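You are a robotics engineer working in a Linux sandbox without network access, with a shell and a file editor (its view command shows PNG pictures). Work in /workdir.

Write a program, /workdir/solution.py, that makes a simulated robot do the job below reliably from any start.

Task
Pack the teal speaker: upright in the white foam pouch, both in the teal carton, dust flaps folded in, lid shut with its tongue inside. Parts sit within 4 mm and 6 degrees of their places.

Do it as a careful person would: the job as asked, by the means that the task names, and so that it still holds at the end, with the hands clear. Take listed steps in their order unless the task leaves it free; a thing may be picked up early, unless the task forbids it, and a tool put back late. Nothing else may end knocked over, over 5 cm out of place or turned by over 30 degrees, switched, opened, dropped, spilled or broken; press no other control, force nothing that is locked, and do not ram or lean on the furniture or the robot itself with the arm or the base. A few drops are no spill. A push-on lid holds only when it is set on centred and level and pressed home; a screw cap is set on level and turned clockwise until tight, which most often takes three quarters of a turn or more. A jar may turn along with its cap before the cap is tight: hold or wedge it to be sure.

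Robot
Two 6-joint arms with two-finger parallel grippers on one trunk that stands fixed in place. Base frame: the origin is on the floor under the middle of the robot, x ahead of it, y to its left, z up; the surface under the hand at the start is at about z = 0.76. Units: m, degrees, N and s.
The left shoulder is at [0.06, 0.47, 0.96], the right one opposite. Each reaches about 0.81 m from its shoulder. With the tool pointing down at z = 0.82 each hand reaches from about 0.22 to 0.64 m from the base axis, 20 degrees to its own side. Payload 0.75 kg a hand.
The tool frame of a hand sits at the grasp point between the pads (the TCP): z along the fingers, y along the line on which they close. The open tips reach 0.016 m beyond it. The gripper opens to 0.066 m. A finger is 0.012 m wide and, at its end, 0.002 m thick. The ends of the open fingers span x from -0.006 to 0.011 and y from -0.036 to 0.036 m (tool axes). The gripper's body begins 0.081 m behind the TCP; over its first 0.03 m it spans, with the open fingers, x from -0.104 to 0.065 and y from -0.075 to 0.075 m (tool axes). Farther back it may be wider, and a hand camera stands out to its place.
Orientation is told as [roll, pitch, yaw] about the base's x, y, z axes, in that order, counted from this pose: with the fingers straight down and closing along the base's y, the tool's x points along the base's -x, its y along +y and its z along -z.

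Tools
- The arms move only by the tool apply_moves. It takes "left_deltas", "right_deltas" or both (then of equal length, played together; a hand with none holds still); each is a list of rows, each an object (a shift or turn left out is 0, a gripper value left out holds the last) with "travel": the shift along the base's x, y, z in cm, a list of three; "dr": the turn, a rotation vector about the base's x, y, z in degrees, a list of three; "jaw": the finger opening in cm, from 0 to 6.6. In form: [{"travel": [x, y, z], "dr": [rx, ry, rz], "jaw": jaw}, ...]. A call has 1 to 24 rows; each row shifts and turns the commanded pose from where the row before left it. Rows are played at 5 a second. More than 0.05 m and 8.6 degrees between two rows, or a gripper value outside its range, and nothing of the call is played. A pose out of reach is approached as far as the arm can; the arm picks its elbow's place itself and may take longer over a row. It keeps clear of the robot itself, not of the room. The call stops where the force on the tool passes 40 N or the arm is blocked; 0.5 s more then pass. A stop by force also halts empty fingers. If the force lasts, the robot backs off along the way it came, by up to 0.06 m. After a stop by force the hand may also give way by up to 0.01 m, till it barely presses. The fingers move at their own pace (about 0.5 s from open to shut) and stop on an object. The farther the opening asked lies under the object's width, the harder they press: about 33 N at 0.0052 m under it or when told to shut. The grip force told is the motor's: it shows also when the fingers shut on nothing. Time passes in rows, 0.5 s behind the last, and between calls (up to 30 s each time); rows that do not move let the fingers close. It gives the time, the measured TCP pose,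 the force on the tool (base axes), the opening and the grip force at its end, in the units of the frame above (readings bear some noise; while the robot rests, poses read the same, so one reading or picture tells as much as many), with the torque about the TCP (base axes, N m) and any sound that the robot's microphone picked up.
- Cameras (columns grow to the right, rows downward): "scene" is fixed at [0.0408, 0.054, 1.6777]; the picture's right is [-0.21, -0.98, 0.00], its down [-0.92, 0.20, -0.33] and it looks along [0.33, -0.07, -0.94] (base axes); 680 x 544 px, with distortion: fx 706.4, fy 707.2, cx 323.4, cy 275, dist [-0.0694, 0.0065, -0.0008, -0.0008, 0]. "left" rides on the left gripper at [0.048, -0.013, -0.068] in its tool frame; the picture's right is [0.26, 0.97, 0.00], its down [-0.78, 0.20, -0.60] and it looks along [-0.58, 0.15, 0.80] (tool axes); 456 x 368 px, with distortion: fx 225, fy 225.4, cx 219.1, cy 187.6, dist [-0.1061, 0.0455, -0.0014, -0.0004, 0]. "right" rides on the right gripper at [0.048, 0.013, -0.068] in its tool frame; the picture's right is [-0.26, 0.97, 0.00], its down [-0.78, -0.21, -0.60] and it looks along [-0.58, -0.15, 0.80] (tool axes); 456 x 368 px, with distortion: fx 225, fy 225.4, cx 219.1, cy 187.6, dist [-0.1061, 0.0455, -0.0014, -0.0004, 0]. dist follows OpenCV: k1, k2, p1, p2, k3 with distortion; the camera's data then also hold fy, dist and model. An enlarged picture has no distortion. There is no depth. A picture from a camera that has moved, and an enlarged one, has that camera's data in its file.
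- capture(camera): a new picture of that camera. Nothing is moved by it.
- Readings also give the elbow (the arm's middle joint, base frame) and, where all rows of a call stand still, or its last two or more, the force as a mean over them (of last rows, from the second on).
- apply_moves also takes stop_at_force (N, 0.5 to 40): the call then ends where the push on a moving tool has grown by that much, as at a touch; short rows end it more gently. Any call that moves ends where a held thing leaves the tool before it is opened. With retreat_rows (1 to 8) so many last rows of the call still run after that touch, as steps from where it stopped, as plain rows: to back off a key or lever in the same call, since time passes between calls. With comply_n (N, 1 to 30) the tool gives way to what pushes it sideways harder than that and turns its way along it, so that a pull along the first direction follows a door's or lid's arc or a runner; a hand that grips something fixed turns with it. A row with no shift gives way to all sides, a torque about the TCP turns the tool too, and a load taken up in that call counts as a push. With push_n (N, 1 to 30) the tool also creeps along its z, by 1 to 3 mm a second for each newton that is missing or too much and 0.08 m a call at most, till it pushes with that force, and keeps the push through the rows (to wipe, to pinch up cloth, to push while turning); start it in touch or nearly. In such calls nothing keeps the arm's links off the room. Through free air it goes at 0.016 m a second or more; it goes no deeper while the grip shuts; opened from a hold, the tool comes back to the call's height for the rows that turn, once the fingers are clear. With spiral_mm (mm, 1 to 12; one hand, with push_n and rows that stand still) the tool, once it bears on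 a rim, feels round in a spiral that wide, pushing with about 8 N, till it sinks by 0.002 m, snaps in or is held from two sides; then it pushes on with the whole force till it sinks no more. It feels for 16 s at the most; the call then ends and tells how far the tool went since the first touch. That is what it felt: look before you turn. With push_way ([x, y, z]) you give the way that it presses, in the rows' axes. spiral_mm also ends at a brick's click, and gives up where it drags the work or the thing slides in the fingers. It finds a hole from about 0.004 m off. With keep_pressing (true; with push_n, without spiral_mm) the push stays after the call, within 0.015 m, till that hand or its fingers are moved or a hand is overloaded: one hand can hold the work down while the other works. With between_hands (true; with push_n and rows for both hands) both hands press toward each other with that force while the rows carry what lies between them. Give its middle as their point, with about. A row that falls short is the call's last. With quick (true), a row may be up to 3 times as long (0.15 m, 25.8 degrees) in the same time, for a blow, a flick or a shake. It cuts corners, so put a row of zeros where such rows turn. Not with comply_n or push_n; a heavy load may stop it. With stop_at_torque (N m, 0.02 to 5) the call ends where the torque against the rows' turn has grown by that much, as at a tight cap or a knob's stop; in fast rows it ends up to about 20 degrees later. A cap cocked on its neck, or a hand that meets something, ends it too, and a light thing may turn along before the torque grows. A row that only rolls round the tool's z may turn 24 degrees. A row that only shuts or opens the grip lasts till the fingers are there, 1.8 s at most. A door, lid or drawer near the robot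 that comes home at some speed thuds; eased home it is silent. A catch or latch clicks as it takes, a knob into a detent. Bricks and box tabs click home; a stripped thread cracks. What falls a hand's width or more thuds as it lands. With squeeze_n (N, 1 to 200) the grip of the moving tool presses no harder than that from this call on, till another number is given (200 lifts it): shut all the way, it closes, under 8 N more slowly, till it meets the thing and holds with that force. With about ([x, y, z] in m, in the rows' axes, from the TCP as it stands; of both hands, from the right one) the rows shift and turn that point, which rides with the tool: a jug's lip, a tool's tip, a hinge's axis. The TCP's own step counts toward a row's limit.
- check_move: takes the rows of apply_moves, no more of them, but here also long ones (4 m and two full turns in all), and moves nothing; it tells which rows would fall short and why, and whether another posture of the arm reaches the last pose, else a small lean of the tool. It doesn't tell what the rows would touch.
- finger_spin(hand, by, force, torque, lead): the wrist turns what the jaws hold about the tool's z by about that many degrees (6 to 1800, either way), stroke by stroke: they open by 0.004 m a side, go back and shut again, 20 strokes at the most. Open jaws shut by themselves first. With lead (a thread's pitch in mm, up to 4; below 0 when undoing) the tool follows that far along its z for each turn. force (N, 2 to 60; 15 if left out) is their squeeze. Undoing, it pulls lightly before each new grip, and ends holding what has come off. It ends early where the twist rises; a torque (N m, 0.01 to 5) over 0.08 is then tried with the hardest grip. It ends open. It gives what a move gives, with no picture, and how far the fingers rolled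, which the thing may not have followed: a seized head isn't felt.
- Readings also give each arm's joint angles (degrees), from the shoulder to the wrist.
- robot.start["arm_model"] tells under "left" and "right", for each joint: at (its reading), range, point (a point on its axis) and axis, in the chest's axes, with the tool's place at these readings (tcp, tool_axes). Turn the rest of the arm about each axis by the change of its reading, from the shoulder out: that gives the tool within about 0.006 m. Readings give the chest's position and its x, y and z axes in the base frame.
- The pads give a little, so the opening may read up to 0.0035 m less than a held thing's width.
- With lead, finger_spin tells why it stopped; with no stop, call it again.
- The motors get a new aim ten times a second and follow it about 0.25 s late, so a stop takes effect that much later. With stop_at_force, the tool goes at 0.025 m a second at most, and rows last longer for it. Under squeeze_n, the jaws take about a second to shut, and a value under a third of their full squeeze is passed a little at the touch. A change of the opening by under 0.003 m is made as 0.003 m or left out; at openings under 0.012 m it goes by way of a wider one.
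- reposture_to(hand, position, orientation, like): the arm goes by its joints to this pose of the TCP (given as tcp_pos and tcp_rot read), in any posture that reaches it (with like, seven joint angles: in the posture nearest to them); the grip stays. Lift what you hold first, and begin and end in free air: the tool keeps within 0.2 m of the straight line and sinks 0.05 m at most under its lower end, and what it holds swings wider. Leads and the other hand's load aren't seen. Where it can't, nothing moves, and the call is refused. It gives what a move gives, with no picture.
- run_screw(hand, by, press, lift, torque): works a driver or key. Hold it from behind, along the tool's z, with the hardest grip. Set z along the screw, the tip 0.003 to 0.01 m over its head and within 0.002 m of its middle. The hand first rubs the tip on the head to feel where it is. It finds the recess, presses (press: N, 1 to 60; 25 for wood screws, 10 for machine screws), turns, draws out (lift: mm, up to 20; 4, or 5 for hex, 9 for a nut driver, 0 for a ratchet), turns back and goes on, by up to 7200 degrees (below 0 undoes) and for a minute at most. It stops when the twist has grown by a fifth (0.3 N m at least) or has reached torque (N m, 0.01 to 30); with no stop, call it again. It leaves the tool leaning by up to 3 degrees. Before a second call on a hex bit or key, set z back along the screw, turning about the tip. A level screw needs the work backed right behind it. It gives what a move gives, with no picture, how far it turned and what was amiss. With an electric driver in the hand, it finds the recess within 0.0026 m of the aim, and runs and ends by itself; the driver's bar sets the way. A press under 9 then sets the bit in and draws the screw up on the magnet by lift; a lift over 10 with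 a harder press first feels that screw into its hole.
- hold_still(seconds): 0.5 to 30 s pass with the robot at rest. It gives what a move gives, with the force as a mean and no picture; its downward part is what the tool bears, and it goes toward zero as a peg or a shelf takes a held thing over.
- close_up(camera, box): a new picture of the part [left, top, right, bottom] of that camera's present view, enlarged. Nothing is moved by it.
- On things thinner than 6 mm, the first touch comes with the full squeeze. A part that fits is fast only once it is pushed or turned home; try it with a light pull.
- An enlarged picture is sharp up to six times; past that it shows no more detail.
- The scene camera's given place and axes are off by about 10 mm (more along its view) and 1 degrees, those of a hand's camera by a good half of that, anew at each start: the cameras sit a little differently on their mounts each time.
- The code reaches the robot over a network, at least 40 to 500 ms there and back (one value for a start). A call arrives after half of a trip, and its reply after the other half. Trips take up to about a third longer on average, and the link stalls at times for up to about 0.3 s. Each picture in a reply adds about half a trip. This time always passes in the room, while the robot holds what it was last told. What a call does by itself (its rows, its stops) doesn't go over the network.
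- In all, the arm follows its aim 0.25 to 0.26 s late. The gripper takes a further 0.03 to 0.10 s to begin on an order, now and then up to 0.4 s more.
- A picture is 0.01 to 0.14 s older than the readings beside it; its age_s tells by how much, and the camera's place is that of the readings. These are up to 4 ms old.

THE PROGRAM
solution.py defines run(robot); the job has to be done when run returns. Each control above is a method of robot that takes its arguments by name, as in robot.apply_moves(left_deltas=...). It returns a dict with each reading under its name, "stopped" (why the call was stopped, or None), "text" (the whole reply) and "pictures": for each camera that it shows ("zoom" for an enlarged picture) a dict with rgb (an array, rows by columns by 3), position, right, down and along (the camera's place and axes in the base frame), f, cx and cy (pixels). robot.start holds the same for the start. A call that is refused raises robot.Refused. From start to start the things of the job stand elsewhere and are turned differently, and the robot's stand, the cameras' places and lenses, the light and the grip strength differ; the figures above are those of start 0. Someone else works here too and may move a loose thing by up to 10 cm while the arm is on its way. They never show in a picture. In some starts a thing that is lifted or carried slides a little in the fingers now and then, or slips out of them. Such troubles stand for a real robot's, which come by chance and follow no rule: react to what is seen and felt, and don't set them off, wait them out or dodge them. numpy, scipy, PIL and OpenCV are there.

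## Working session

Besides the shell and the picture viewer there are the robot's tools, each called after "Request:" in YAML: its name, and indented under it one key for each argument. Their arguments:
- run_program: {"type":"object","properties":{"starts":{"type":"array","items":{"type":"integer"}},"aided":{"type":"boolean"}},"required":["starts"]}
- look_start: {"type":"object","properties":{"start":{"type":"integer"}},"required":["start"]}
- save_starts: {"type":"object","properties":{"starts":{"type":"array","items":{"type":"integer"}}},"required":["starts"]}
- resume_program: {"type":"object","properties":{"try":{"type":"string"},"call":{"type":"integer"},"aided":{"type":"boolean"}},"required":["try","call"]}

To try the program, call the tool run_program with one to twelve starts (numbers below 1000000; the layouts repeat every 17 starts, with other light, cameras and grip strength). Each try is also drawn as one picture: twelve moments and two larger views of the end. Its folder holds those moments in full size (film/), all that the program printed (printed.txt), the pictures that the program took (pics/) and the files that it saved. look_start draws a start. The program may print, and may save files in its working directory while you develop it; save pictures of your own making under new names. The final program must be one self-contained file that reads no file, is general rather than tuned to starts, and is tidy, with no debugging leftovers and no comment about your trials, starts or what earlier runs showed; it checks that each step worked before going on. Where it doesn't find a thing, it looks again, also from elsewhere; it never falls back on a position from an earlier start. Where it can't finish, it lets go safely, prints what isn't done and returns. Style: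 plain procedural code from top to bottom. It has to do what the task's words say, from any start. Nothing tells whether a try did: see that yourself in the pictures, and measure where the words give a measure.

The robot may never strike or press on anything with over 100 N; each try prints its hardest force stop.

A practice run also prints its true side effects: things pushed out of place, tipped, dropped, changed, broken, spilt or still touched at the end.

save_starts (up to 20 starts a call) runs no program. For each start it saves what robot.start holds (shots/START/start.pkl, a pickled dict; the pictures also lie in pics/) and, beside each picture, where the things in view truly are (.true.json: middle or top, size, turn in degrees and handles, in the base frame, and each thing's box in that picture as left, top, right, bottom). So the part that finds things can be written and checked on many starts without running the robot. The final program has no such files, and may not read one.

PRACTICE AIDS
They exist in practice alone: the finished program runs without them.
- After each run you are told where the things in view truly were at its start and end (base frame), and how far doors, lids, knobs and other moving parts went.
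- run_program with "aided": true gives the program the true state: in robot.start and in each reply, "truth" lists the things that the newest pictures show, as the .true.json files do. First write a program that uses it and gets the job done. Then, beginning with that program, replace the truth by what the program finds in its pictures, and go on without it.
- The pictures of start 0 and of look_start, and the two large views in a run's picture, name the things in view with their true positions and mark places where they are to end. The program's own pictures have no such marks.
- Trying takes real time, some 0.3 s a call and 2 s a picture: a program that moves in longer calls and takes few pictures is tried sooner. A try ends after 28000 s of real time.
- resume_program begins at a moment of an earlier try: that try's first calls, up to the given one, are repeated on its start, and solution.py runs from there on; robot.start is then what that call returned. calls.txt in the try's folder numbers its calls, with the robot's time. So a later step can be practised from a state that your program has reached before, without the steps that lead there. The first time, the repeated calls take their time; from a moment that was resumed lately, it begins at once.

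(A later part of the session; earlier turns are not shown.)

Request:
run_program:
  starts: [1010,1011,1012,1013,1014,1015,1016,1017,1018,1019,1020,1021]

```text
start 1010: the program ran to its end; ended at 389 s after 193 calls; force stops 0; side effects: none; picture: runs/078_start1010/film.png
truly, at the start (base frame, m): teal carton middle [0.346, 0.106, 0.819], turned -17.0 degrees; white foam pouch middle [0.45, -0.015, 0.805], turned 85.0 degrees; teal speaker middle [0.278, -0.084, 0.808], turned 126.0 degrees; tongue of the teal carton middle [0.322, 0.031, 0.926], turned to 100.0 degrees (shut 90.0, open 0.0); teal carton lid middle [0.328, 0.05, 0.899], turned to 140.1 degrees (shut 0.0, open 90.0); right teal dust flap middle [0.281, 0.125, 0.889], turned to 132.0 degrees (shut 0.0, open 90.0); left teal dust flap middle [0.41, 0.084, 0.889], turned to 132.0 degrees (shut 0.0, open 90.0); right dust flap middle [0.621, 0.168, 0.894], turned to 90.0 degrees (shut 0.0, open 90.0); tuck flap middle [0.653, 0.112, 0.952], turned to 12.0 degrees (shut 90.0, open 0.0); volume knob middle [0.554, -0.017, 0.85], turned to 60.0 degrees (shut 0.0, open 120.0); power key middle [0.557, -0.044, 0.846], slid to -0.0 (shut 0.0, open 0.002); volume knob middle [0.563, -0.137, 0.85], turned to 60.0 degrees (shut 0.0, open 120.0); power key middle [0.562, -0.164, 0.846], slid to -0.0 (shut 0.0, open 0.002); carton lid middle [0.655, 0.112, 0.911], turned to 90.0 degrees (shut 0.0, open 90.0); left dust flap middle [0.623, 0.056, 0.894], turned to 90.0 degrees (shut 0.0, open 90.0); carrying strap middle [0.558, -0.086, 0.809], turned to -0.0 degrees (shut 0.0, open 180.0)
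truly, at the end (base frame, m): teal carton middle [0.348, 0.135, 0.819], turned 6.0 degrees; white foam pouch middle [0.348, 0.137, 0.809], turned -173.0 degrees; check scale tare button middle [0.274, -0.535, 0.779], slid to -0.0 (shut 0.0, open 0.002); check scale middle [0.36, -0.48, 0.769], turned -90.0 degrees; tongue of the teal carton middle [0.344, 0.167, 0.87], turned to 87.8 degrees (shut 90.0, open 0.0); power key middle [0.567, -0.284, 0.846], slid to -0.0 (shut 0.0, open 0.002); volume knob middle [0.565, -0.257, 0.85], turned to 60.0 degrees (shut 0.0, open 120.0); teal carton lid middle [0.348, 0.133, 0.878], turned to 0.0 degrees (shut 0.0, open 90.0); right teal dust flap middle [0.31, 0.129, 0.877], turned to 0.6 degrees (shut 0.0, open 90.0); left teal dust flap middle [0.386, 0.137, 0.877], turned to 0.6 degrees (shut 0.0, open 90.0); portable speaker middle [0.565, -0.282, 0.802], turned -87.0 degrees; scrap of tape middle [0.583, 0.373, 0.76], turned -48.0 degrees
truly, parts that move: tongue of the teal carton turns from 90 (shut) to 0 (open) degrees: 100 at the start, 15.5 to 106.2 on the way, 87.8 at the end; teal carton lid turns from 0 (shut) to 90 (open) degrees: 140.1 at the start, -0 to 144.3 on the way, 0 at the end; right teal dust flap turns from 0 (shut) to 90 (open) degrees: 132 at the start, -0 to 132.1 on the way, 0.6 at the end; left teal dust flap turns from 0 (shut) to 90 (open) degrees: 132 at the start, -0 to 132.1 on the way, 0.6 at the end; right dust flap turns from 0 (shut) to 90 (open) degrees: 90 at the start, 90 to 90 on the way, 90 at the end; tuck flap turns from 90 (shut) to 0 (open) degrees: 12 at the start, 12 to 12 on the way, 12 at the end; volume knob turns from 0 (shut) to 120 (open) degrees: 60 at the start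, 60 to 60 on the way, 60 at the end; power key slides from 0 (shut) to 2 (open) mm: -0 at the start, -0 to -0 on the way, -0 at the end
The pouch was last seen 0.2 mm from its place.
The speaker was last seen 1.4 mm from its place.
The speaker is packed and the carton is shut.

start 1011: the program ran to its end; ended at 459 s after 208 calls; force stops 0; side effects: none; picture: runs/078_start1011/film.png
truly, at the start (base frame, m): teal carton middle [0.42, 0.173, 0.819], turned -47.0 degrees; white foam pouch middle [0.443, -0.155, 0.805], turned -137.0 degrees; teal speaker middle [0.395, -0.016, 0.808], turned -81.0 degrees; tongue of the teal carton middle [0.362, 0.119, 0.926], turned to 100.0 degrees (shut 90.0, open 0.0); teal carton lid middle [0.376, 0.133, 0.899], turned to 140.1 degrees (shut 0.0, open 90.0); right teal dust flap middle [0.373, 0.221, 0.889], turned to 132.0 degrees (shut 0.0, open 90.0); left teal dust flap middle [0.464, 0.122, 0.889], turned to 132.0 degrees (shut 0.0, open 90.0); volume knob middle [0.563, -0.087, 0.85], turned to 60.0 degrees (shut 0.0, open 120.0); power key middle [0.562, -0.114, 0.846], slid to -0.0 (shut 0.0, open 0.002); tuck flap middle [0.653, 0.163, 0.952], turned to 12.0 degrees (shut 90.0, open 0.0); volume knob middle [0.554, 0.033, 0.85], turned to 60.0 degrees (shut 0.0, open 120.0); right dust flap middle [0.621, 0.218, 0.894], turned to 90.0 degrees (shut 0.0, open 90.0); volume knob middle [0.565, -0.207, 0.85], turned to 60.0 degrees (shut 0.0, open 120.0); left dust flap middle [0.623, 0.106, 0.894], turned to 90.0 degrees (shut 0.0, open 90.0); power key middle [0.557, 0.006, 0.846], slid to -0.0 (shut 0.0, open 0.002); carrying strap middle [0.555, -0.156, 0.809], turned to -0.0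 degrees (shut 0.0, open 180.0)
truly, at the end (base frame, m): teal carton middle [0.352, 0.136, 0.819], turned 5.0 degrees; white foam pouch middle [0.351, 0.136, 0.809], turned 5.0 degrees; teal speaker middle [0.351, 0.136, 0.816], turned 5.0 degrees; check scale tare button middle [0.274, -0.485, 0.779], slid to -0.0 (shut 0.0, open 0.002); check scale middle [0.36, -0.43, 0.769], turned -90.0 degrees; tongue of the teal carton middle [0.349, 0.168, 0.87], turned to 87.8 degrees (shut 90.0, open 0.0); teal carton lid middle [0.352, 0.134, 0.878], turned to 0.0 degrees (shut 0.0, open 90.0); right teal dust flap middle [0.313, 0.13, 0.877], turned to 0.6 degrees (shut 0.0, open 90.0); left teal dust flap middle [0.39, 0.137, 0.877], turned to 0.6 degrees (shut 0.0, open 90.0); scrap of tape middle [0.583, 0.423, 0.76], turned -48.0 degrees; power key middle [0.567, -0.234, 0.846], slid to -0.0 (shut 0.0, open 0.002); volume knob middle [0.565, -0.207, 0.85], turned to 60.0 degrees (shut 0.0, open 120.0)
truly, parts that move: tongue of the teal carton turns from 90 (shut) to 0 (open) degrees: 100 at the start, 16.5 to 101.8 on the way, 87.8 at the end; teal carton lid turns from 0 (shut) to 90 (open) degrees: 140.1 at the start, -0 to 144.1 on the way, 0 at the end; right teal dust flap turns from 0 (shut) to 90 (open) degrees: 132 at the start, -0 to 132 on the way, 0.6 at the end; left teal dust flap turns from 0 (shut) to 90 (open) degrees: 132 at the start, -0 to 132.1 on the way, 0.6 at the end; volume knob turns from 0 (shut) to 120 (open) degrees: 60 at the start, 60 to 60 on the way, 60 at the end; power key slides from 0 (shut) to 2 (open) mm: -0 at the start, -0 to -0 on the way, -0 at the end; tuck flap turns from 90 (shut) to 0 (open) degrees: 12 at the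 start, 12 to 12 on the way, 12 at the end; volume knob turns from 0 (shut) to 120 (open) degrees: 60 at the start, 60 to 60 on the way, 60 at the end
The pouch was last seen 0.2 mm from its place.
The speaker was last seen 0.6 mm from its place.
The speaker is packed and the carton is shut.

start 1012: the program ran to its end; ended at 394 s after 189 calls; force stops 0; side effects: none; picture: runs/078_start1012/film.png
truly, at the start (base frame, m): teal carton middle [0.438, 0.075, 0.819], turned 129.0 degrees; white foam pouch middle [0.405, -0.138, 0.805], turned 91.0 degrees; teal speaker middle [0.296, -0.077, 0.808], turned -166.0 degrees; left teal dust flap middle [0.398, 0.129, 0.889], turned to 132.0 degrees (shut 0.0, open 90.0); tongue of the teal carton middle [0.5, 0.124, 0.926], turned to 100.0 degrees (shut 90.0, open 0.0); teal carton lid middle [0.485, 0.112, 0.899], turned to 140.1 degrees (shut 0.0, open 90.0); right teal dust flap middle [0.482, 0.024, 0.889], turned to 132.0 degrees (shut 0.0, open 90.0); volume knob middle [0.563, -0.137, 0.85], turned to 60.0 degrees (shut 0.0, open 120.0); power key middle [0.562, -0.164, 0.846], slid to -0.0 (shut 0.0, open 0.002); power key middle [0.557, -0.044, 0.846], slid to -0.0 (shut 0.0, open 0.002); volume knob middle [0.554, -0.017, 0.85], turned to 60.0 degrees (shut 0.0, open 120.0); volume knob middle [0.565, -0.257, 0.85], turned to 60.0 degrees (shut 0.0, open 120.0); carrying strap middle [0.558, -0.086, 0.809], turned to -0.0 degrees (shut 0.0, open 180.0); carrying strap middle [0.555, -0.206, 0.809], turned to -0.0 degrees (shut 0.0, open 180.0); portable speaker middle [0.56, -0.162, 0.802], turned -96.0 degrees; right dust flap middle [0.621, 0.168, 0.894], turned to 90.0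 degrees (shut 0.0, open 90.0)
truly, at the end (base frame, m): teal carton middle [0.337, 0.127, 0.819], turned 4.0 degrees; white foam pouch middle [0.337, 0.127, 0.809], turned -175.0 degrees; teal speaker middle [0.337, 0.127, 0.816], turned 5.0 degrees; check scale tare button middle [0.274, -0.535, 0.779], slid to -0.0 (shut 0.0, open 0.002); check scale middle [0.36, -0.48, 0.769], turned -90.0 degrees; tongue of the teal carton middle [0.335, 0.159, 0.87], turned to 87.8 degrees (shut 90.0, open 0.0); power key middle [0.567, -0.284, 0.846], slid to -0.0 (shut 0.0, open 0.002); teal carton lid middle [0.337, 0.126, 0.878], turned to 0.0 degrees (shut 0.0, open 90.0); right teal dust flap middle [0.299, 0.122, 0.877], turned to 0.6 degrees (shut 0.0, open 90.0); volume knob middle [0.565, -0.257, 0.85], turned to 60.0 degrees (shut 0.0, open 120.0); left teal dust flap middle [0.376, 0.128, 0.877], turned to 0.6 degrees (shut 0.0, open 90.0); portable speaker middle [0.565, -0.282, 0.802], turned -87.0 degrees; scrap of tape middle [0.583, 0.373, 0.76], turned -48.0 degrees
truly, parts that move: left teal dust flap turns from 0 (shut) to 90 (open) degrees: 132 at the start, -0 to 132.2 on the way, 0.6 at the end; tongue of the teal carton turns from 90 (shut) to 0 (open) degrees: 100 at the start, 17.2 to 100.1 on the way, 87.8 at the end; teal carton lid turns from 0 (shut) to 90 (open) degrees: 140.1 at the start, -0 to 144.3 on the way, 0 at the end; right teal dust flap turns from 0 (shut) to 90 (open) degrees: 132 at the start, -0 to 132.1 on the way, 0.6 at the end; volume knob turns from 0 (shut) to 120 (open) degrees: 60 at the start, 60 to 60 on the way, 60 at the end; power key slides from 0 (shut) to 2 (open) mm: -0 at the start, -0 to -0 on the way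, -0 at the end; volume knob turns from 0 (shut) to 120 (open) degrees: 60 at the start, 60 to 60 on the way, 60 at the end; volume knob turns from 0 (shut) to 120 (open) degrees: 60 at the start, 60 to 60 on the way, 60 at the end
The pouch was last seen 0.5 mm from its place.
The speaker was last seen 0.5 mm from its place.
The speaker is packed and the carton is shut.

start 1013: the program ran to its end; ended at 469 s after 208 calls; force stops 0; side effects: none; picture: runs/078_start1013/film.png
truly, at the start (base frame, m): teal carton middle [0.384, 0.16, 0.819], turned 148.0 degrees; white foam pouch middle [0.464, -0.063, 0.805], turned -117.0 degrees; teal speaker middle [0.34, -0.131, 0.808], turned -51.0 degrees; tongue of the teal carton middle [0.426, 0.227, 0.926], turned to 100.0 degrees (shut 90.0, open 0.0); teal carton lid middle [0.416, 0.211, 0.899], turned to 140.1 degrees (shut 0.0, open 90.0); left teal dust flap middle [0.328, 0.197, 0.889], turned to 132.0 degrees (shut 0.0, open 90.0); right teal dust flap middle [0.442, 0.126, 0.889], turned to 132.0 degrees (shut 0.0, open 90.0); volume knob middle [0.604, 0.083, 0.85], turned to 60.0 degrees (shut 0.0, open 120.0); right dust flap middle [0.671, 0.268, 0.894], turned to 90.0 degrees (shut 0.0, open 90.0); left dust flap middle [0.673, 0.156, 0.894], turned to 90.0 degrees (shut 0.0, open 90.0); tuck flap middle [0.703, 0.212, 0.952], turned to 12.0 degrees (shut 90.0, open 0.0); power key middle [0.607, 0.056, 0.846], slid to -0.0 (shut 0.0, open 0.002); carton lid middle [0.705, 0.212, 0.911], turned to 90.0 degrees (shut 0.0, open 90.0); portable speaker middle [0.605, 0.058, 0.802], turned -86.0 degrees; speaker carton middle [0.671, 0.212, 0.819], turned 91.0 degrees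; carrying strap middle [0.608, 0.014, 0.809], turned to -0.0 degrees (shut 0.0, open 180.0)
truly, at the end (base frame, m): teal carton middle [0.343, 0.133, 0.819], turned 5.0 degrees; white foam pouch middle [0.343, 0.135, 0.809], turned 5.0 degrees; check scale tare button middle [0.324, -0.435, 0.779], slid to -0.0 (shut 0.0, open 0.002); check scale middle [0.41, -0.38, 0.769], turned -90.0 degrees; tongue of the teal carton middle [0.34, 0.166, 0.872], turned to 89.5 degrees (shut 90.0, open 0.0); teal carton lid middle [0.343, 0.132, 0.879], turned to 1.7 degrees (shut 0.0, open 90.0); right teal dust flap middle [0.304, 0.128, 0.877], turned to 0.9 degrees (shut 0.0, open 90.0); left teal dust flap middle [0.381, 0.135, 0.877], turned to 0.9 degrees (shut 0.0, open 90.0)
truly, parts that move: tongue of the teal carton turns from 90 (shut) to 0 (open) degrees: 100 at the start, 17.9 to 109.4 on the way, 89.5 at the end; teal carton lid turns from 0 (shut) to 90 (open) degrees: 140.1 at the start, -0 to 144.2 on the way, 1.7 at the end; left teal dust flap turns from 0 (shut) to 90 (open) degrees: 132 at the start, -0 to 132.1 on the way, 0.9 at the end; right teal dust flap turns from 0 (shut) to 90 (open) degrees: 132 at the start, -0 to 132.1 on the way, 0.9 at the end; volume knob turns from 0 (shut) to 120 (open) degrees: 60 at the start, 60 to 60 on the way, 60 at the end; right dust flap turns from 0 (shut) to 90 (open) degrees: 90 at the start, 90 to 90 on the way, 90 at the end; left dust flap turns from 0 (shut) to 90 (open) degrees: 90 at the start, 90 to 90 on the way, 90 at the end; tuck flap turns from 90 (shut) to 0 (open) degrees: 12 at the start, 12 to 12 on the way, 12 at the end
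The pouch was last seen 0.6 mm from its place.
The speaker was last seen 1.9 mm from its place.
The speaker is packed and the carton is shut.

start 1014: the program ran to its end; ended at 615 s after 221 calls; force stops 0; side effects: none; picture: runs/078_start1014/film.png
truly, at the start (base frame, m): teal carton middle [0.426, 0.09, 0.819], turned -166.0 degrees; white foam pouch middle [0.447, -0.029, 0.805], turned 14.0 degrees; teal speaker middle [0.293, -0.138, 0.808], turned 122.0 degrees; tongue of the teal carton middle [0.408, 0.167, 0.926], turned to 100.0 degrees (shut 90.0, open 0.0); left teal dust flap middle [0.361, 0.076, 0.889], turned to 132.0 degrees (shut 0.0, open 90.0); teal carton lid middle [0.412, 0.148, 0.899], turned to 140.1 degrees (shut 0.0, open 90.0); right teal dust flap middle [0.491, 0.108, 0.889], turned to 132.0 degrees (shut 0.0, open 90.0); volume knob middle [0.554, 0.033, 0.85], turned to 60.0 degrees (shut 0.0, open 120.0); power key middle [0.557, 0.006, 0.846], slid to -0.0 (shut 0.0, open 0.002); left dust flap middle [0.623, 0.106, 0.894], turned to 90.0 degrees (shut 0.0, open 90.0); right dust flap middle [0.621, 0.218, 0.894], turned to 90.0 degrees (shut 0.0, open 90.0); portable speaker middle [0.555, 0.009, 0.802], turned -86.0 degrees; tuck flap middle [0.653, 0.163, 0.952], turned to 12.0 degrees (shut 90.0, open 0.0); carton lid middle [0.655, 0.163, 0.911], turned to 90.0 degrees (shut 0.0, open 90.0); carrying strap middle [0.558, -0.036, 0.809], turned to -0.0 degrees (shut 0.0, open 180.0); speaker carton middle [0.621, 0.162, 0.819], turned 91.0 degrees
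truly, at the end (base frame, m): teal carton middle [0.426, 0.09, 0.819], turned -166.0 degrees; white foam pouch middle [0.315, 0.014, 0.791], turned 38.0 degrees; teal speaker middle [0.297, 0.032, 0.789], turned 38.0 degrees; check scale tare button middle [0.274, -0.485, 0.779], slid to -0.0 (shut 0.0, open 0.002); check scale middle [0.36, -0.43, 0.769], turned -90.0 degrees; tongue of the teal carton middle [0.408, 0.167, 0.926], turned to 100.0 degrees (shut 90.0, open 0.0); teal carton lid middle [0.412, 0.148, 0.899], turned to 140.1 degrees (shut 0.0, open 90.0); scrap of tape middle [0.583, 0.423, 0.76], turned -48.0 degrees; power key middle [0.567, -0.234, 0.846], slid to -0.0 (shut 0.0, open 0.002); volume knob middle [0.565, -0.207, 0.85], turned to 60.0 degrees (shut 0.0, open 120.0); portable speaker middle [0.565, -0.231, 0.802], turned -87.0 degrees
truly, parts that move: tongue of the teal carton turns from 90 (shut) to 0 (open) degrees: 100 at the start, 100 to 100 on the way, 100 at the end; left teal dust flap turns from 0 (shut) to 90 (open) degrees: 132 at the start, 132 to 132 on the way, 132 at the end; teal carton lid turns from 0 (shut) to 90 (open) degrees: 140.1 at the start, 140.1 to 140.1 on the way, 140.1 at the end; right teal dust flap turns from 0 (shut) to 90 (open) degrees: 132 at the start, 132 to 132 on the way, 132 at the end; volume knob turns from 0 (shut) to 120 (open) degrees: 60 at the start, 60 to 60 on the way, 60 at the end; power key slides from 0 (shut) to 2 (open) mm: -0 at the start, -0 to -0 on the way, -0 at the end; left dust flap turns from 0 (shut) to 90 (open) degrees: 90 at the start, 90 to 90 on the way, 90 at the end; right dust flap turns from 0 (shut) to 90 (open) degrees: 90 at the start, 90 to 90 on the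 way, 90 at the end
Going on from a new look: the right arm was stopped: stopped in row 4 (right hand): the held thing left the tool; the commanded pose is now the measured one
Going on from a new look: the right arm was stopped: stopped in row 11 (right hand): the held thing left the tool; the commanded pose is now the measured one
Going on from a new look: the pouch is not in sight
Going on from a new look: the pouch is not in sight
Going on from a new look: the pouch is not in sight
Going on from a new look: the pouch is not in sight
Going on from a new look: the pouch is not in sight
Going on from a new look: the pouch is not in sight
Not done: the pouch is not in the carton, the carton is not shut

start 1015: the program ran to its end; ended at 446 s after 198 calls; force stops 0; side effects: none; picture: runs/078_start1015/film.png
truly, at the start (base frame, m): teal carton middle [0.428, 0.175, 0.819], turned 22.0 degrees; white foam pouch middle [0.323, 0.024, 0.805], turned -114.0 degrees; teal speaker middle [0.308, -0.187, 0.808], turned 155.0 degrees; right teal dust flap middle [0.366, 0.149, 0.889], turned to 132.0 degrees (shut 0.0, open 90.0); tongue of the teal carton middle [0.457, 0.101, 0.926], turned to 100.0 degrees (shut 90.0, open 0.0); teal carton lid middle [0.45, 0.12, 0.899], turned to 140.1 degrees (shut 0.0, open 90.0); left teal dust flap middle [0.491, 0.198, 0.889], turned to 132.0 degrees (shut 0.0, open 90.0); right dust flap middle [0.621, 0.218, 0.894], turned to 90.0 degrees (shut 0.0, open 90.0); tuck flap middle [0.653, 0.163, 0.952], turned to 12.0 degrees (shut 90.0, open 0.0); volume knob middle [0.563, -0.087, 0.85], turned to 60.0 degrees (shut 0.0, open 120.0); power key middle [0.562, -0.114, 0.846], slid to -0.0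 (shut 0.0, open 0.002); power key middle [0.557, 0.006, 0.846], slid to -0.0 (shut 0.0, open 0.002); volume knob middle [0.554, 0.033, 0.85], turned to 60.0 degrees (shut 0.0, open 120.0); left dust flap middle [0.623, 0.106, 0.894], turned to 90.0 degrees (shut 0.0, open 90.0); carton lid middle [0.655, 0.163, 0.911], turned to 90.0 degrees (shut 0.0, open 90.0); carrying strap middle [0.558, -0.036, 0.809], turned to -0.0 degrees (shut 0.0, open 180.0)
truly, at the end (base frame, m): teal carton middle [0.356, 0.136, 0.819], turned 6.0 degrees; white foam pouch middle [0.357, 0.137, 0.809], turned 6.0 degrees; check scale tare button middle [0.274, -0.485, 0.779], slid to -0.0 (shut 0.0, open 0.002); check scale middle [0.36, -0.43, 0.769], turned -90.0 degrees; tongue of the teal carton middle [0.353, 0.168, 0.872], turned to 88.9 degrees (shut 90.0, open 0.0); teal carton lid middle [0.357, 0.134, 0.879], turned to 1.1 degrees (shut 0.0, open 90.0); right teal dust flap middle [0.318, 0.13, 0.877], turned to 0.8 degrees (shut 0.0, open 90.0); scrap of tape middle [0.583, 0.423, 0.76], turned -48.0 degrees; left teal dust flap middle [0.395, 0.138, 0.877], turned to 0.8 degrees (shut 0.0, open 90.0); power key middle [0.567, -0.234, 0.846], slid to -0.0 (shut 0.0, open 0.002); volume knob middle [0.565, -0.207, 0.85], turned to 60.0 degrees (shut 0.0, open 120.0)
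truly, parts that move: right teal dust flap turns from 0 (shut) to 90 (open) degrees: 132 at the start, -0 to 132.1 on the way, 0.8 at the end; tongue of the teal carton turns from 90 (shut) to 0 (open) degrees: 100 at the start, 15.4 to 110 on the way, 88.9 at the end; teal carton lid turns from 0 (shut) to 90 (open) degrees: 140.1 at the start, -0 to 144.1 on the way, 1.1 at the end; left teal dust flap turns from 0 (shut) to 90 (open) degrees: 132 at the start, -0 to 132 on the way, 0.8 at the end; right dust flap turns from 0 (shut) to 90 (open) degrees: 90 at the start, 90 to 90 on the way, 90 at the end; tuck flap turns from 90 (shut) to 0 (open) degrees: 12 at the start, 12 to 12 on the way, 12 at the end; volume knob turns from 0 (shut) to 120 (open) degrees: 60 at the start, 60 to 60 on the way, 60 at the end; power key slides from 0 (shut) to 2 (open) mm: -0 at the start, -0 to -0 on the way, -0 at the end
The pouch was last seen 0.5 mm from its place.
The speaker was last seen 1.2 mm from its place.
The speaker is packed and the carton is shut.

start 1016: the program ran to its end; ended at 701 s after 353 calls; force stops 0; side effects: none; picture: runs/078_start1016/film.png
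truly, at the start (base frame, m): teal carton middle [0.477, 0.134, 0.819], turned 161.0 degrees; white foam pouch middle [0.449, -0.034, 0.805], turned 101.0 degrees; teal speaker middle [0.426, -0.157, 0.808], turned -71.0 degrees; left teal dust flap middle [0.414, 0.158, 0.889], turned to 132.0 degrees (shut 0.0, open 90.0); teal carton lid middle [0.497, 0.191, 0.899], turned to 140.1 degrees (shut 0.0, open 90.0); tongue of the teal carton middle [0.503, 0.209, 0.926], turned to 100.0 degrees (shut 90.0, open 0.0); right teal dust flap middle [0.541, 0.114, 0.889], turned to 132.0 degrees (shut 0.0, open 90.0); volume knob middle [0.654, 0.033, 0.85], turned to 60.0 degrees (shut 0.0, open 120.0); power key middle [0.657, 0.006, 0.846], slid to -0.0 (shut 0.0, open 0.002); portable speaker middle [0.655, 0.008, 0.802], turned -86.0 degrees; left dust flap middle [0.723, 0.106, 0.894], turned to 90.0 degrees (shut 0.0, open 90.0); carrying strap middle [0.658, -0.036, 0.809], turned to -0.0 degrees (shut 0.0, open 180.0); right dust flap middle [0.721, 0.218, 0.894], turned to 90.0 degrees (shut 0.0, open 90.0); volume knob middle [0.663, -0.087, 0.85], turned to 60.0 degrees (shut 0.0, open 120.0); tuck flap middle [0.753, 0.162, 0.952], turned to 12.0 degrees (shut 90.0, open 0.0); power key middle [0.662, -0.114, 0.846], slid to -0.0 (shut 0.0, open 0.002)
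truly, at the end (base frame, m): teal carton middle [0.387, 0.143, 0.819], turned 3.0 degrees; white foam pouch middle [0.388, 0.141, 0.809], turned 3.0 degrees; teal speaker middle [0.386, 0.141, 0.816], turned -179.0 degrees; check scale tare button middle [0.374, -0.485, 0.779], slid to -0.0 (shut 0.0, open 0.002); check scale middle [0.46, -0.43, 0.769], turned -90.0 degrees; tongue of the teal carton middle [0.385, 0.175, 0.87], turned to 87.8 degrees (shut 90.0, open 0.0); right teal dust flap middle [0.348, 0.139, 0.877], turned to 0.6 degrees (shut 0.0, open 90.0); teal carton lid middle [0.387, 0.142, 0.878], turned to 0.0 degrees (shut 0.0, open 90.0); left teal dust flap middle [0.425, 0.143, 0.877], turned to 0.6 degrees (shut 0.0, open 90.0)
truly, parts that move: left teal dust flap turns from 0 (shut) to 90 (open) degrees: 132 at the start, -0 to 132.8 on the way, 0.6 at the end; teal carton lid turns from 0 (shut) to 90 (open) degrees: 140.1 at the start, -0 to 148.7 on the way, 0 at the end; tongue of the teal carton turns from 90 (shut) to 0 (open) degrees: 100 at the start, 18.3 to 100.2 on the way, 87.8 at the end; right teal dust flap turns from 0 (shut) to 90 (open) degrees: 132 at the start, -0 to 132.5 on the way, 0.6 at the end; volume knob turns from 0 (shut) to 120 (open) degrees: 60 at the start, 60 to 60 on the way, 60 at the end; power key slides from 0 (shut) to 2 (open) mm: -0 at the start, -0 to -0 on the way, -0 at the end; left dust flap turns from 0 (shut) to 90 (open) degrees: 90 at the start, 90 to 90 on the way, 90 at the end; carrying strap turns from 0 (shut) to 180 (open) degrees: -0 at the start, -0 to -0 on the way, -0 at the end
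Going on from a new look: the left arm was stopped: stopped in row 11 (left hand): the held thing left the tool; the commanded pose is now the measured one
The pouch was last seen 2.1 mm from its place.
The speaker was last seen 2.3 mm from its place.
The speaker is packed and the carton is shut.

start 1017: the program ran to its end; ended at 409 s after 192 calls; force stops 0; side effects: none; picture: runs/078_start1017/film.png
truly, at the start (base frame, m): teal carton middle [0.411, 0.157, 0.819], turned 137.0 degrees; white foam pouch middle [0.357, -0.178, 0.805], turned -40.0 degrees; teal speaker middle [0.408, 0.031, 0.808], turned -144.0 degrees; left teal dust flap middle [0.363, 0.204, 0.889], turned to 132.0 degrees (shut 0.0, open 90.0); tongue of the teal carton middle [0.465, 0.215, 0.926], turned to 100.0 degrees (shut 90.0, open 0.0); teal carton lid middle [0.452, 0.201, 0.899], turned to 140.1 degrees (shut 0.0, open 90.0); right teal dust flap middle [0.461, 0.113, 0.889], turned to 132.0 degrees (shut 0.0, open 90.0); power key middle [0.612, -0.064, 0.846], slid to -0.0 (shut 0.0, open 0.002); volume knob middle [0.613, -0.037, 0.85], turned to 60.0 degrees (shut 0.0, open 120.0); volume knob middle [0.615, -0.157, 0.85], turned to 60.0 degrees (shut 0.0, open 120.0); carrying strap middle [0.605, -0.106, 0.809], turned to -0.0 degrees (shut 0.0, open 180.0); power key middle [0.617, -0.184, 0.846], slid to -0.0 (shut 0.0, open 0.002); portable speaker middle [0.61, -0.061, 0.802], turned -96.0 degrees; power key middle [0.607, 0.056, 0.846], slid to -0.0 (shut 0.0, open 0.002); portable speaker middle [0.615, -0.181, 0.802], turned -87.0 degrees; carrying strap middle [0.608, 0.014, 0.809], turned to -0.0 degrees (shut 0.0, open 180.0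)
truly, at the end (base frame, m): teal carton middle [0.353, 0.133, 0.819], turned 5.0 degrees; white foam pouch middle [0.354, 0.134, 0.809], turned -175.0 degrees; teal speaker middle [0.354, 0.135, 0.816], turned 5.0 degrees; check scale tare button middle [0.324, -0.435, 0.779], slid to -0.0 (shut 0.0, open 0.002); check scale middle [0.41, -0.38, 0.769], turned -90.0 degrees; tongue of the teal carton middle [0.351, 0.165, 0.871], turned to 88.0 degrees (shut 90.0, open 0.0); teal carton lid middle [0.354, 0.131, 0.878], turned to 0.1 degrees (shut 0.0, open 90.0); right teal dust flap middle [0.315, 0.128, 0.877], turned to 0.6 degrees (shut 0.0, open 90.0); left teal dust flap middle [0.392, 0.134, 0.877], turned to 0.6 degrees (shut 0.0, open 90.0); scrap of tape middle [0.633, 0.473, 0.76], turned -48.0 degrees
truly, parts that move: left teal dust flap turns from 0 (shut) to 90 (open) degrees: 132 at the start, -0 to 132 on the way, 0.6 at the end; tongue of the teal carton turns from 90 (shut) to 0 (open) degrees: 100 at the start, 15.3 to 107.6 on the way, 88 at the end; teal carton lid turns from 0 (shut) to 90 (open) degrees: 140.1 at the start, -0 to 143.9 on the way, 0.1 at the end; right teal dust flap turns from 0 (shut) to 90 (open) degrees: 132 at the start, -0 to 132.1 on the way, 0.6 at the end; power key slides from 0 (shut) to 2 (open) mm: -0 at the start, -0 to -0 on the way, -0 at the end; volume knob turns from 0 (shut) to 120 (open) degrees: 60 at the start, 60 to 60 on the way, 60 at the end; volume knob turns from 0 (shut) to 120 (open) degrees: 60 at the start, 60 to 60 on the way, 60 at the end; carrying strap turns from 0 (shut) to 180 (open) degrees: -0 at the start, -0 to -0 on the way, -0 at the end
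The pouch was last seen 0.8 mm from its place.
The speaker was last seen 0.4 mm from its place.
The speaker is packed and the carton is shut.

start 1018: the program ran to its end; ended at 437 s after 209 calls; force stops 0; side effects: none; picture: runs/078_start1018/film.png
truly, at the start (base frame, m): teal carton middle [0.471, 0.104, 0.819], turned -85.0 degrees; white foam pouch middle [0.407, -0.079, 0.805], turned 153.0 degrees; teal speaker middle [0.516, -0.052, 0.808], turned 100.0 degrees; tongue of the teal carton middle [0.392, 0.098, 0.926], turned to 100.0 degrees (shut 90.0, open 0.0); teal carton lid middle [0.412, 0.1, 0.899], turned to 140.1 degrees (shut 0.0, open 90.0); right teal dust flap middle [0.464, 0.171, 0.889], turned to 132.0 degrees (shut 0.0, open 90.0); left teal dust flap middle [0.475, 0.037, 0.889], turned to 132.0 degrees (shut 0.0, open 90.0); volume knob middle [0.604, 0.083, 0.85], turned to 60.0 degrees (shut 0.0, open 120.0); power key middle [0.607, 0.056, 0.846], slid to -0.0 (shut 0.0, open 0.002); check scale tare button middle [0.324, -0.435, 0.779], slid to -0.0 (shut 0.0, open 0.002); left dust flap middle [0.673, 0.156, 0.894], turned to 90.0 degrees (shut 0.0, open 90.0); tuck flap middle [0.703, 0.212, 0.952], turned to 12.0 degrees (shut 90.0, open 0.0); right dust flap middle [0.671, 0.268, 0.894], turned to 90.0 degrees (shut 0.0, open 90.0); portable speaker middle [0.605, 0.058, 0.802], turned -86.0 degrees; carton lid middle [0.705, 0.212, 0.911], turned to 90.0 degrees (shut 0.0, open 90.0); volume knob middle [0.613, -0.037, 0.85], turned to 60.0 degrees (shut 0.0, open 120.0)
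truly, at the end (base frame, m): teal carton middle [0.348, 0.14, 0.819], turned 6.0 degrees; white foam pouch middle [0.349, 0.139, 0.809], turned -174.0 degrees; check scale tare button middle [0.324, -0.435, 0.779], slid to -0.0 (shut 0.0, open 0.002); check scale middle [0.41, -0.38, 0.769], turned -90.0 degrees; tongue of the teal carton middle [0.344, 0.173, 0.871], turned to 87.9 degrees (shut 90.0, open 0.0); teal carton lid middle [0.348, 0.139, 0.878], turned to 0.1 degrees (shut 0.0, open 90.0); right teal dust flap middle [0.31, 0.135, 0.877], turned to 0.6 degrees (shut 0.0, open 90.0); scrap of tape middle [0.633, 0.473, 0.76], turned -48.0 degrees
truly, parts that move: tongue of the teal carton turns from 90 (shut) to 0 (open) degrees: 100 at the start, 14.4 to 110 on the way, 87.9 at the end; teal carton lid turns from 0 (shut) to 90 (open) degrees: 140.1 at the start, -0 to 145.7 on the way, 0.1 at the end; right teal dust flap turns from 0 (shut) to 90 (open) degrees: 132 at the start, -0 to 132.1 on the way, 0.6 at the end; left teal dust flap turns from 0 (shut) to 90 (open) degrees: 132 at the start, -0 to 132.1 on the way, 0.6 at the end; volume knob turns from 0 (shut) to 120 (open) degrees: 60 at the start, 60 to 60 on the way, 60 at the end; power key slides from 0 (shut) to 2 (open) mm: -0 at the start, -0 to -0 on the way, -0 at the end; check scale tare button slides from 0 (shut) to 2 (open) mm: -0 at the start, -0 to -0 on the way, -0 at the end; left dust flap turns from 0 (shut) to 90 (open) degrees: 90 at the start, 90 to 90 on the way, 90 at the end
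The pouch was last seen 1.2 mm from its place.
The speaker was last seen 0.6 mm from its place.
The speaker is packed and the carton is shut.

start 1019: the program ran to its end; ended at 422 s after 210 calls; force stops 0; side effects: none; picture: runs/078_start1019/film.png
truly, at the start (base frame, m): teal carton middle [0.432, 0.155, 0.819], turned 1.0 degrees; white foam pouch middle [0.397, 0.02, 0.805], turned -67.0 degrees; teal speaker middle [0.314, -0.168, 0.808], turned -16.0 degrees; tongue of the teal carton middle [0.433, 0.076, 0.926], turned to 100.0 degrees (shut 90.0, open 0.0); right teal dust flap middle [0.364, 0.152, 0.889], turned to 132.0 degrees (shut 0.0, open 90.0); teal carton lid middle [0.433, 0.096, 0.899], turned to 140.1 degrees (shut 0.0, open 90.0); power key middle [0.562, -0.114, 0.846], slid to -0.0 (shut 0.0, open 0.002); volume knob middle [0.563, -0.087, 0.85], turned to 60.0 degrees (shut 0.0, open 120.0); volume knob middle [0.565, -0.207, 0.85], turned to 60.0 degrees (shut 0.0, open 120.0); carrying strap middle [0.555, -0.156, 0.809], turned to -0.0 degrees (shut 0.0, open 180.0); power key middle [0.567, -0.234, 0.846], slid to -0.0 (shut 0.0, open 0.002); portable speaker middle [0.56, -0.111, 0.802], turned -96.0 degrees; power key middle [0.557, 0.006, 0.846], slid to -0.0 (shut 0.0, open 0.002); carrying strap middle [0.558, -0.036, 0.809], turned to -0.0 degrees (shut 0.0, open 180.0); volume knob middle [0.554, 0.033, 0.85], turned to 60.0 degrees (shut 0.0, open 120.0); left teal dust flap middle [0.499, 0.155, 0.889], turned to 132.0 degrees (shut 0.0, open 90.0)
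truly, at the end (base frame, m): teal carton middle [0.36, 0.14, 0.819], turned 5.0 degrees; white foam pouch middle [0.361, 0.142, 0.809], turned 4.0 degrees; teal speaker middle [0.36, 0.142, 0.816], turned -176.0 degrees; check scale tare button middle [0.274, -0.485, 0.779], slid to -0.0 (shut 0.0, open 0.002); check scale middle [0.36, -0.43, 0.769], turned -90.0 degrees; tongue of the teal carton middle [0.357, 0.172, 0.87], turned to 87.9 degrees (shut 90.0, open 0.0); teal carton lid middle [0.36, 0.138, 0.878], turned to 0.0 degrees (shut 0.0, open 90.0); right teal dust flap middle [0.322, 0.135, 0.877], turned to 0.6 degrees (shut 0.0, open 90.0); scrap of tape middle [0.583, 0.423, 0.76], turned -48.0 degrees; left teal dust flap middle [0.398, 0.141, 0.877], turned to 0.6 degrees (shut 0.0, open 90.0); power key middle [0.567, -0.234, 0.846], slid to -0.0 (shut 0.0, open 0.002); volume knob middle [0.565, -0.207, 0.85], turned to 60.0 degrees (shut 0.0, open 120.0)
truly, parts that move: tongue of the teal carton turns from 90 (shut) to 0 (open) degrees: 100 at the start, 15.8 to 110 on the way, 87.9 at the end; right teal dust flap turns from 0 (shut) to 90 (open) degrees: 132 at the start, -0 to 132.1 on the way, 0.6 at the end; teal carton lid turns from 0 (shut) to 90 (open) degrees: 140.1 at the start, -0 to 142.9 on the way, 0 at the end; power key slides from 0 (shut) to 2 (open) mm: -0 at the start, -0 to -0 on the way, -0 at the end; volume knob turns from 0 (shut) to 120 (open) degrees: 60 at the start, 60 to 60 on the way, 60 at the end; volume knob turns from 0 (shut) to 120 (open) degrees: 60 at the start, 60 to 60 on the way, 60 at the end; carrying strap turns from 0 (shut) to 180 (open) degrees: -0 at the start, -0 to -0 on the way, -0 at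 the end; carrying strap turns from 0 (shut) to 180 (open) degrees: -0 at the start, -0 to -0 on the way, -0 at the end
The pouch was last seen 1.6 mm from its place.
The speaker was last seen 1.4 mm from its place.
The speaker is packed and the carton is shut.

start 1020: the program ran to its end; ended at 423 s after 201 calls; force stops 0; side effects: none; picture: runs/078_start1020/film.png
truly, at the start (base frame, m): teal carton middle [0.386, 0.155, 0.819], turned -56.0 degrees; white foam pouch middle [0.435, -0.034, 0.805], turned 177.0 degrees; teal speaker middle [0.297, -0.122, 0.808], turned 43.0 degrees; tongue of the teal carton middle [0.32, 0.111, 0.926], turned to 100.0 degrees (shut 90.0, open 0.0); teal carton lid middle [0.337, 0.122, 0.899], turned to 140.1 degrees (shut 0.0, open 90.0); right teal dust flap middle [0.347, 0.21, 0.889], turned to 132.0 degrees (shut 0.0, open 90.0); left teal dust flap middle [0.422, 0.098, 0.889], turned to 132.0 degrees (shut 0.0, open 90.0); volume knob middle [0.554, 0.083, 0.85], turned to 60.0 degrees (shut 0.0, open 120.0); power key middle [0.557, 0.056, 0.846], slid to -0.0 (shut 0.0, open 0.002); power key middle [0.562, -0.064, 0.846], slid to -0.0 (shut 0.0, open 0.002); volume knob middle [0.563, -0.037, 0.85], turned to 60.0 degrees (shut 0.0, open 120.0); left dust flap middle [0.623, 0.156, 0.894], turned to 90.0 degrees (shut 0.0, open 90.0); tuck flap middle [0.653, 0.212, 0.952], turned to 12.0 degrees (shut 90.0, open 0.0); volume knob middle [0.565, -0.157, 0.85], turned to 60.0 degrees (shut 0.0, open 120.0); right dust flap middle [0.621, 0.268, 0.894], turned to 90.0 degrees (shut 0.0, open 90.0); power key middle [0.567, -0.184, 0.846], slid to -0.0 (shut 0.0, open 0.002)
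truly, at the end (base frame, m): teal carton middle [0.345, 0.139, 0.819], turned 6.0 degrees; white foam pouch middle [0.346, 0.139, 0.809], turned 6.0 degrees; teal speaker middle [0.346, 0.14, 0.816], turned -174.0 degrees; check scale tare button middle [0.274, -0.435, 0.779], slid to -0.0 (shut 0.0, open 0.002); check scale middle [0.36, -0.38, 0.769], turned -90.0 degrees; tongue of the teal carton middle [0.341, 0.171, 0.873], turned to 90.1 degrees (shut 90.0, open 0.0); teal carton lid middle [0.345, 0.137, 0.88], turned to 2.5 degrees (shut 0.0, open 90.0); right teal dust flap middle [0.307, 0.133, 0.877], turned to 1.0 degrees (shut 0.0, open 90.0); left teal dust flap middle [0.383, 0.141, 0.877], turned to 1.0 degrees (shut 0.0, open 90.0); scrap of tape middle [0.583, 0.473, 0.76], turned -48.0 degrees; right dust flap middle [0.621, 0.268, 0.894], turned to 90.0 degrees (shut 0.0, open 90.0)
truly, parts that move: tongue of the teal carton turns from 90 (shut) to 0 (open) degrees: 100 at the start, 19.1 to 110 on the way, 90.1 at the end; teal carton lid turns from 0 (shut) to 90 (open) degrees: 140.1 at the start, -0 to 143.5 on the way, 2.5 at the end; right teal dust flap turns from 0 (shut) to 90 (open) degrees: 132 at the start, -0 to 132.1 on the way, 1 at the end; left teal dust flap turns from 0 (shut) to 90 (open) degrees: 132 at the start, -0 to 132 on the way, 1 at the end; volume knob turns from 0 (shut) to 120 (open) degrees: 60 at the start, 60 to 60 on the way, 60 at the end; power key slides from 0 (shut) to 2 (open) mm: -0 at the start, -0 to -0 on the way, -0 at the end; volume knob turns from 0 (shut) to 120 (open) degrees: 60 at the start, 60 to 60 on the way, 60 at the end; left dust flap turns from 0 (shut) to 90 (open) degrees: 90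 at the start, 90 to 90 on the way, 90 at the end
The pouch was last seen 1.0 mm from its place.
The speaker was last seen 0.4 mm from its place.
The speaker is packed and the carton is shut.

start 1021: the program ran to its end; ended at 462 s after 213 calls; force stops 0; side effects: none; picture: runs/078_start1021/film.png
truly, at the start (base frame, m): teal carton middle [0.46, 0.149, 0.819], turned -169.0 degrees; white foam pouch middle [0.416, -0.03, 0.805], turned 156.0 degrees; teal speaker middle [0.42, -0.175, 0.808], turned -88.0 degrees; left teal dust flap middle [0.394, 0.138, 0.889], turned to 132.0 degrees (shut 0.0, open 90.0); tongue of the teal carton middle [0.444, 0.227, 0.926], turned to 100.0 degrees (shut 90.0, open 0.0); teal carton lid middle [0.448, 0.208, 0.899], turned to 140.1 degrees (shut 0.0, open 90.0); right teal dust flap middle [0.525, 0.165, 0.889], turned to 132.0 degrees (shut 0.0, open 90.0); power key middle [0.662, -0.114, 0.846], slid to -0.0 (shut 0.0, open 0.002); volume knob middle [0.663, -0.087, 0.85], turned to 60.0 degrees (shut 0.0, open 120.0); volume knob middle [0.665, -0.207, 0.85], turned to 60.0 degrees (shut 0.0, open 120.0); carrying strap middle [0.655, -0.156, 0.809], turned to -0.0 degrees (shut 0.0, open 180.0); power key middle [0.667, -0.234, 0.846], slid to -0.0 (shut 0.0, open 0.002); check scale middle [0.46, -0.43, 0.769], turned -90.0 degrees; portable speaker middle [0.66, -0.112, 0.802], turned -96.0 degrees; power key middle [0.657, 0.006, 0.846], slid to -0.0 (shut 0.0, open 0.002); carrying strap middle [0.658, -0.036, 0.809], turned to -0.0 degrees (shut 0.0, open 180.0)
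truly, at the end (base frame, m): teal carton middle [0.411, 0.138, 0.819], turned 6.0 degrees; white foam pouch middle [0.41, 0.137, 0.809], turned -175.0 degrees; teal speaker middle [0.408, 0.137, 0.816], turned -174.0 degrees; check scale tare button middle [0.374, -0.485, 0.779], slid to -0.0 (shut 0.0, open 0.002); check scale middle [0.46, -0.43, 0.769], turned -90.0 degrees; tongue of the teal carton middle [0.408, 0.17, 0.873], turned to 89.9 degrees (shut 90.0, open 0.0); right teal dust flap middle [0.373, 0.132, 0.877], turned to 0.9 degrees (shut 0.0, open 90.0); teal carton lid middle [0.412, 0.136, 0.88], turned to 2.2 degrees (shut 0.0, open 90.0); left teal dust flap middle [0.45, 0.14, 0.877], turned to 0.9 degrees (shut 0.0, open 90.0)
truly, parts that move: left teal dust flap turns from 0 (shut) to 90 (open) degrees: 132 at the start, -0 to 132.3 on the way, 0.9 at the end; tongue of the teal carton turns from 90 (shut) to 0 (open) degrees: 100 at the start, 15.1 to 110 on the way, 89.9 at the end; teal carton lid turns from 0 (shut) to 90 (open) degrees: 140.1 at the start, -0 to 148.1 on the way, 2.2 at the end; right teal dust flap turns from 0 (shut) to 90 (open) degrees: 132 at the start, -0 to 132.5 on the way, 0.9 at the end; power key slides from 0 (shut) to 2 (open) mm: -0 at the start, -0 to -0 on the way, -0 at the end; volume knob turns from 0 (shut) to 120 (open) degrees: 60 at the start, 60 to 60 on the way, 60 at the end; volume knob turns from 0 (shut) to 120 (open) degrees: 60 at the start, 60 to 60 on the way, 60 at the end; carrying strap turns from 0 (shut) to 180 (open) degrees: -0 at the start, -0 to -0 on the way, -0 at the end
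The pouch was last seen 1.2 mm from its place.
The speaker was last seen 2.7 mm from its place.
The speaker is packed and the carton is shut.
```

```bash
cd /workdir; ls runs | tail -20; cmp main.py solution.py && echo same; cat runs/078_start1014/printed.txt | head -60; cat runs/078_start1014/calls.txt | wc -l
```

```text
070_start73
071_start73
072_start73
073_start73
074_start73
075_start73
076_start73
077_start73
078_start1010
078_start1011
078_start1012
078_start1013
078_start1014
078_start1015
078_start1016
078_start1017
078_start1018
078_start1019
078_start1020
078_start1021
same
Going on from a new look: the right arm was stopped: stopped in row 4 (right hand): the held thing left the tool; the commanded pose is now the measured one
Going on from a new look: the right arm was stopped: stopped in row 11 (right hand): the held thing left the tool; the commanded pose is now the measured one
Going on from a new look: the pouch is not in sight
Going on from a new look: the pouch is not in sight
Going on from a new look: the pouch is not in sight
Going on from a new look: the pouch is not in sight
Going on from a new look: the pouch is not in sight
Going on from a new look: the pouch is not in sight
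Not done: the pouch is not in the carton, the carton is not shut
221
```

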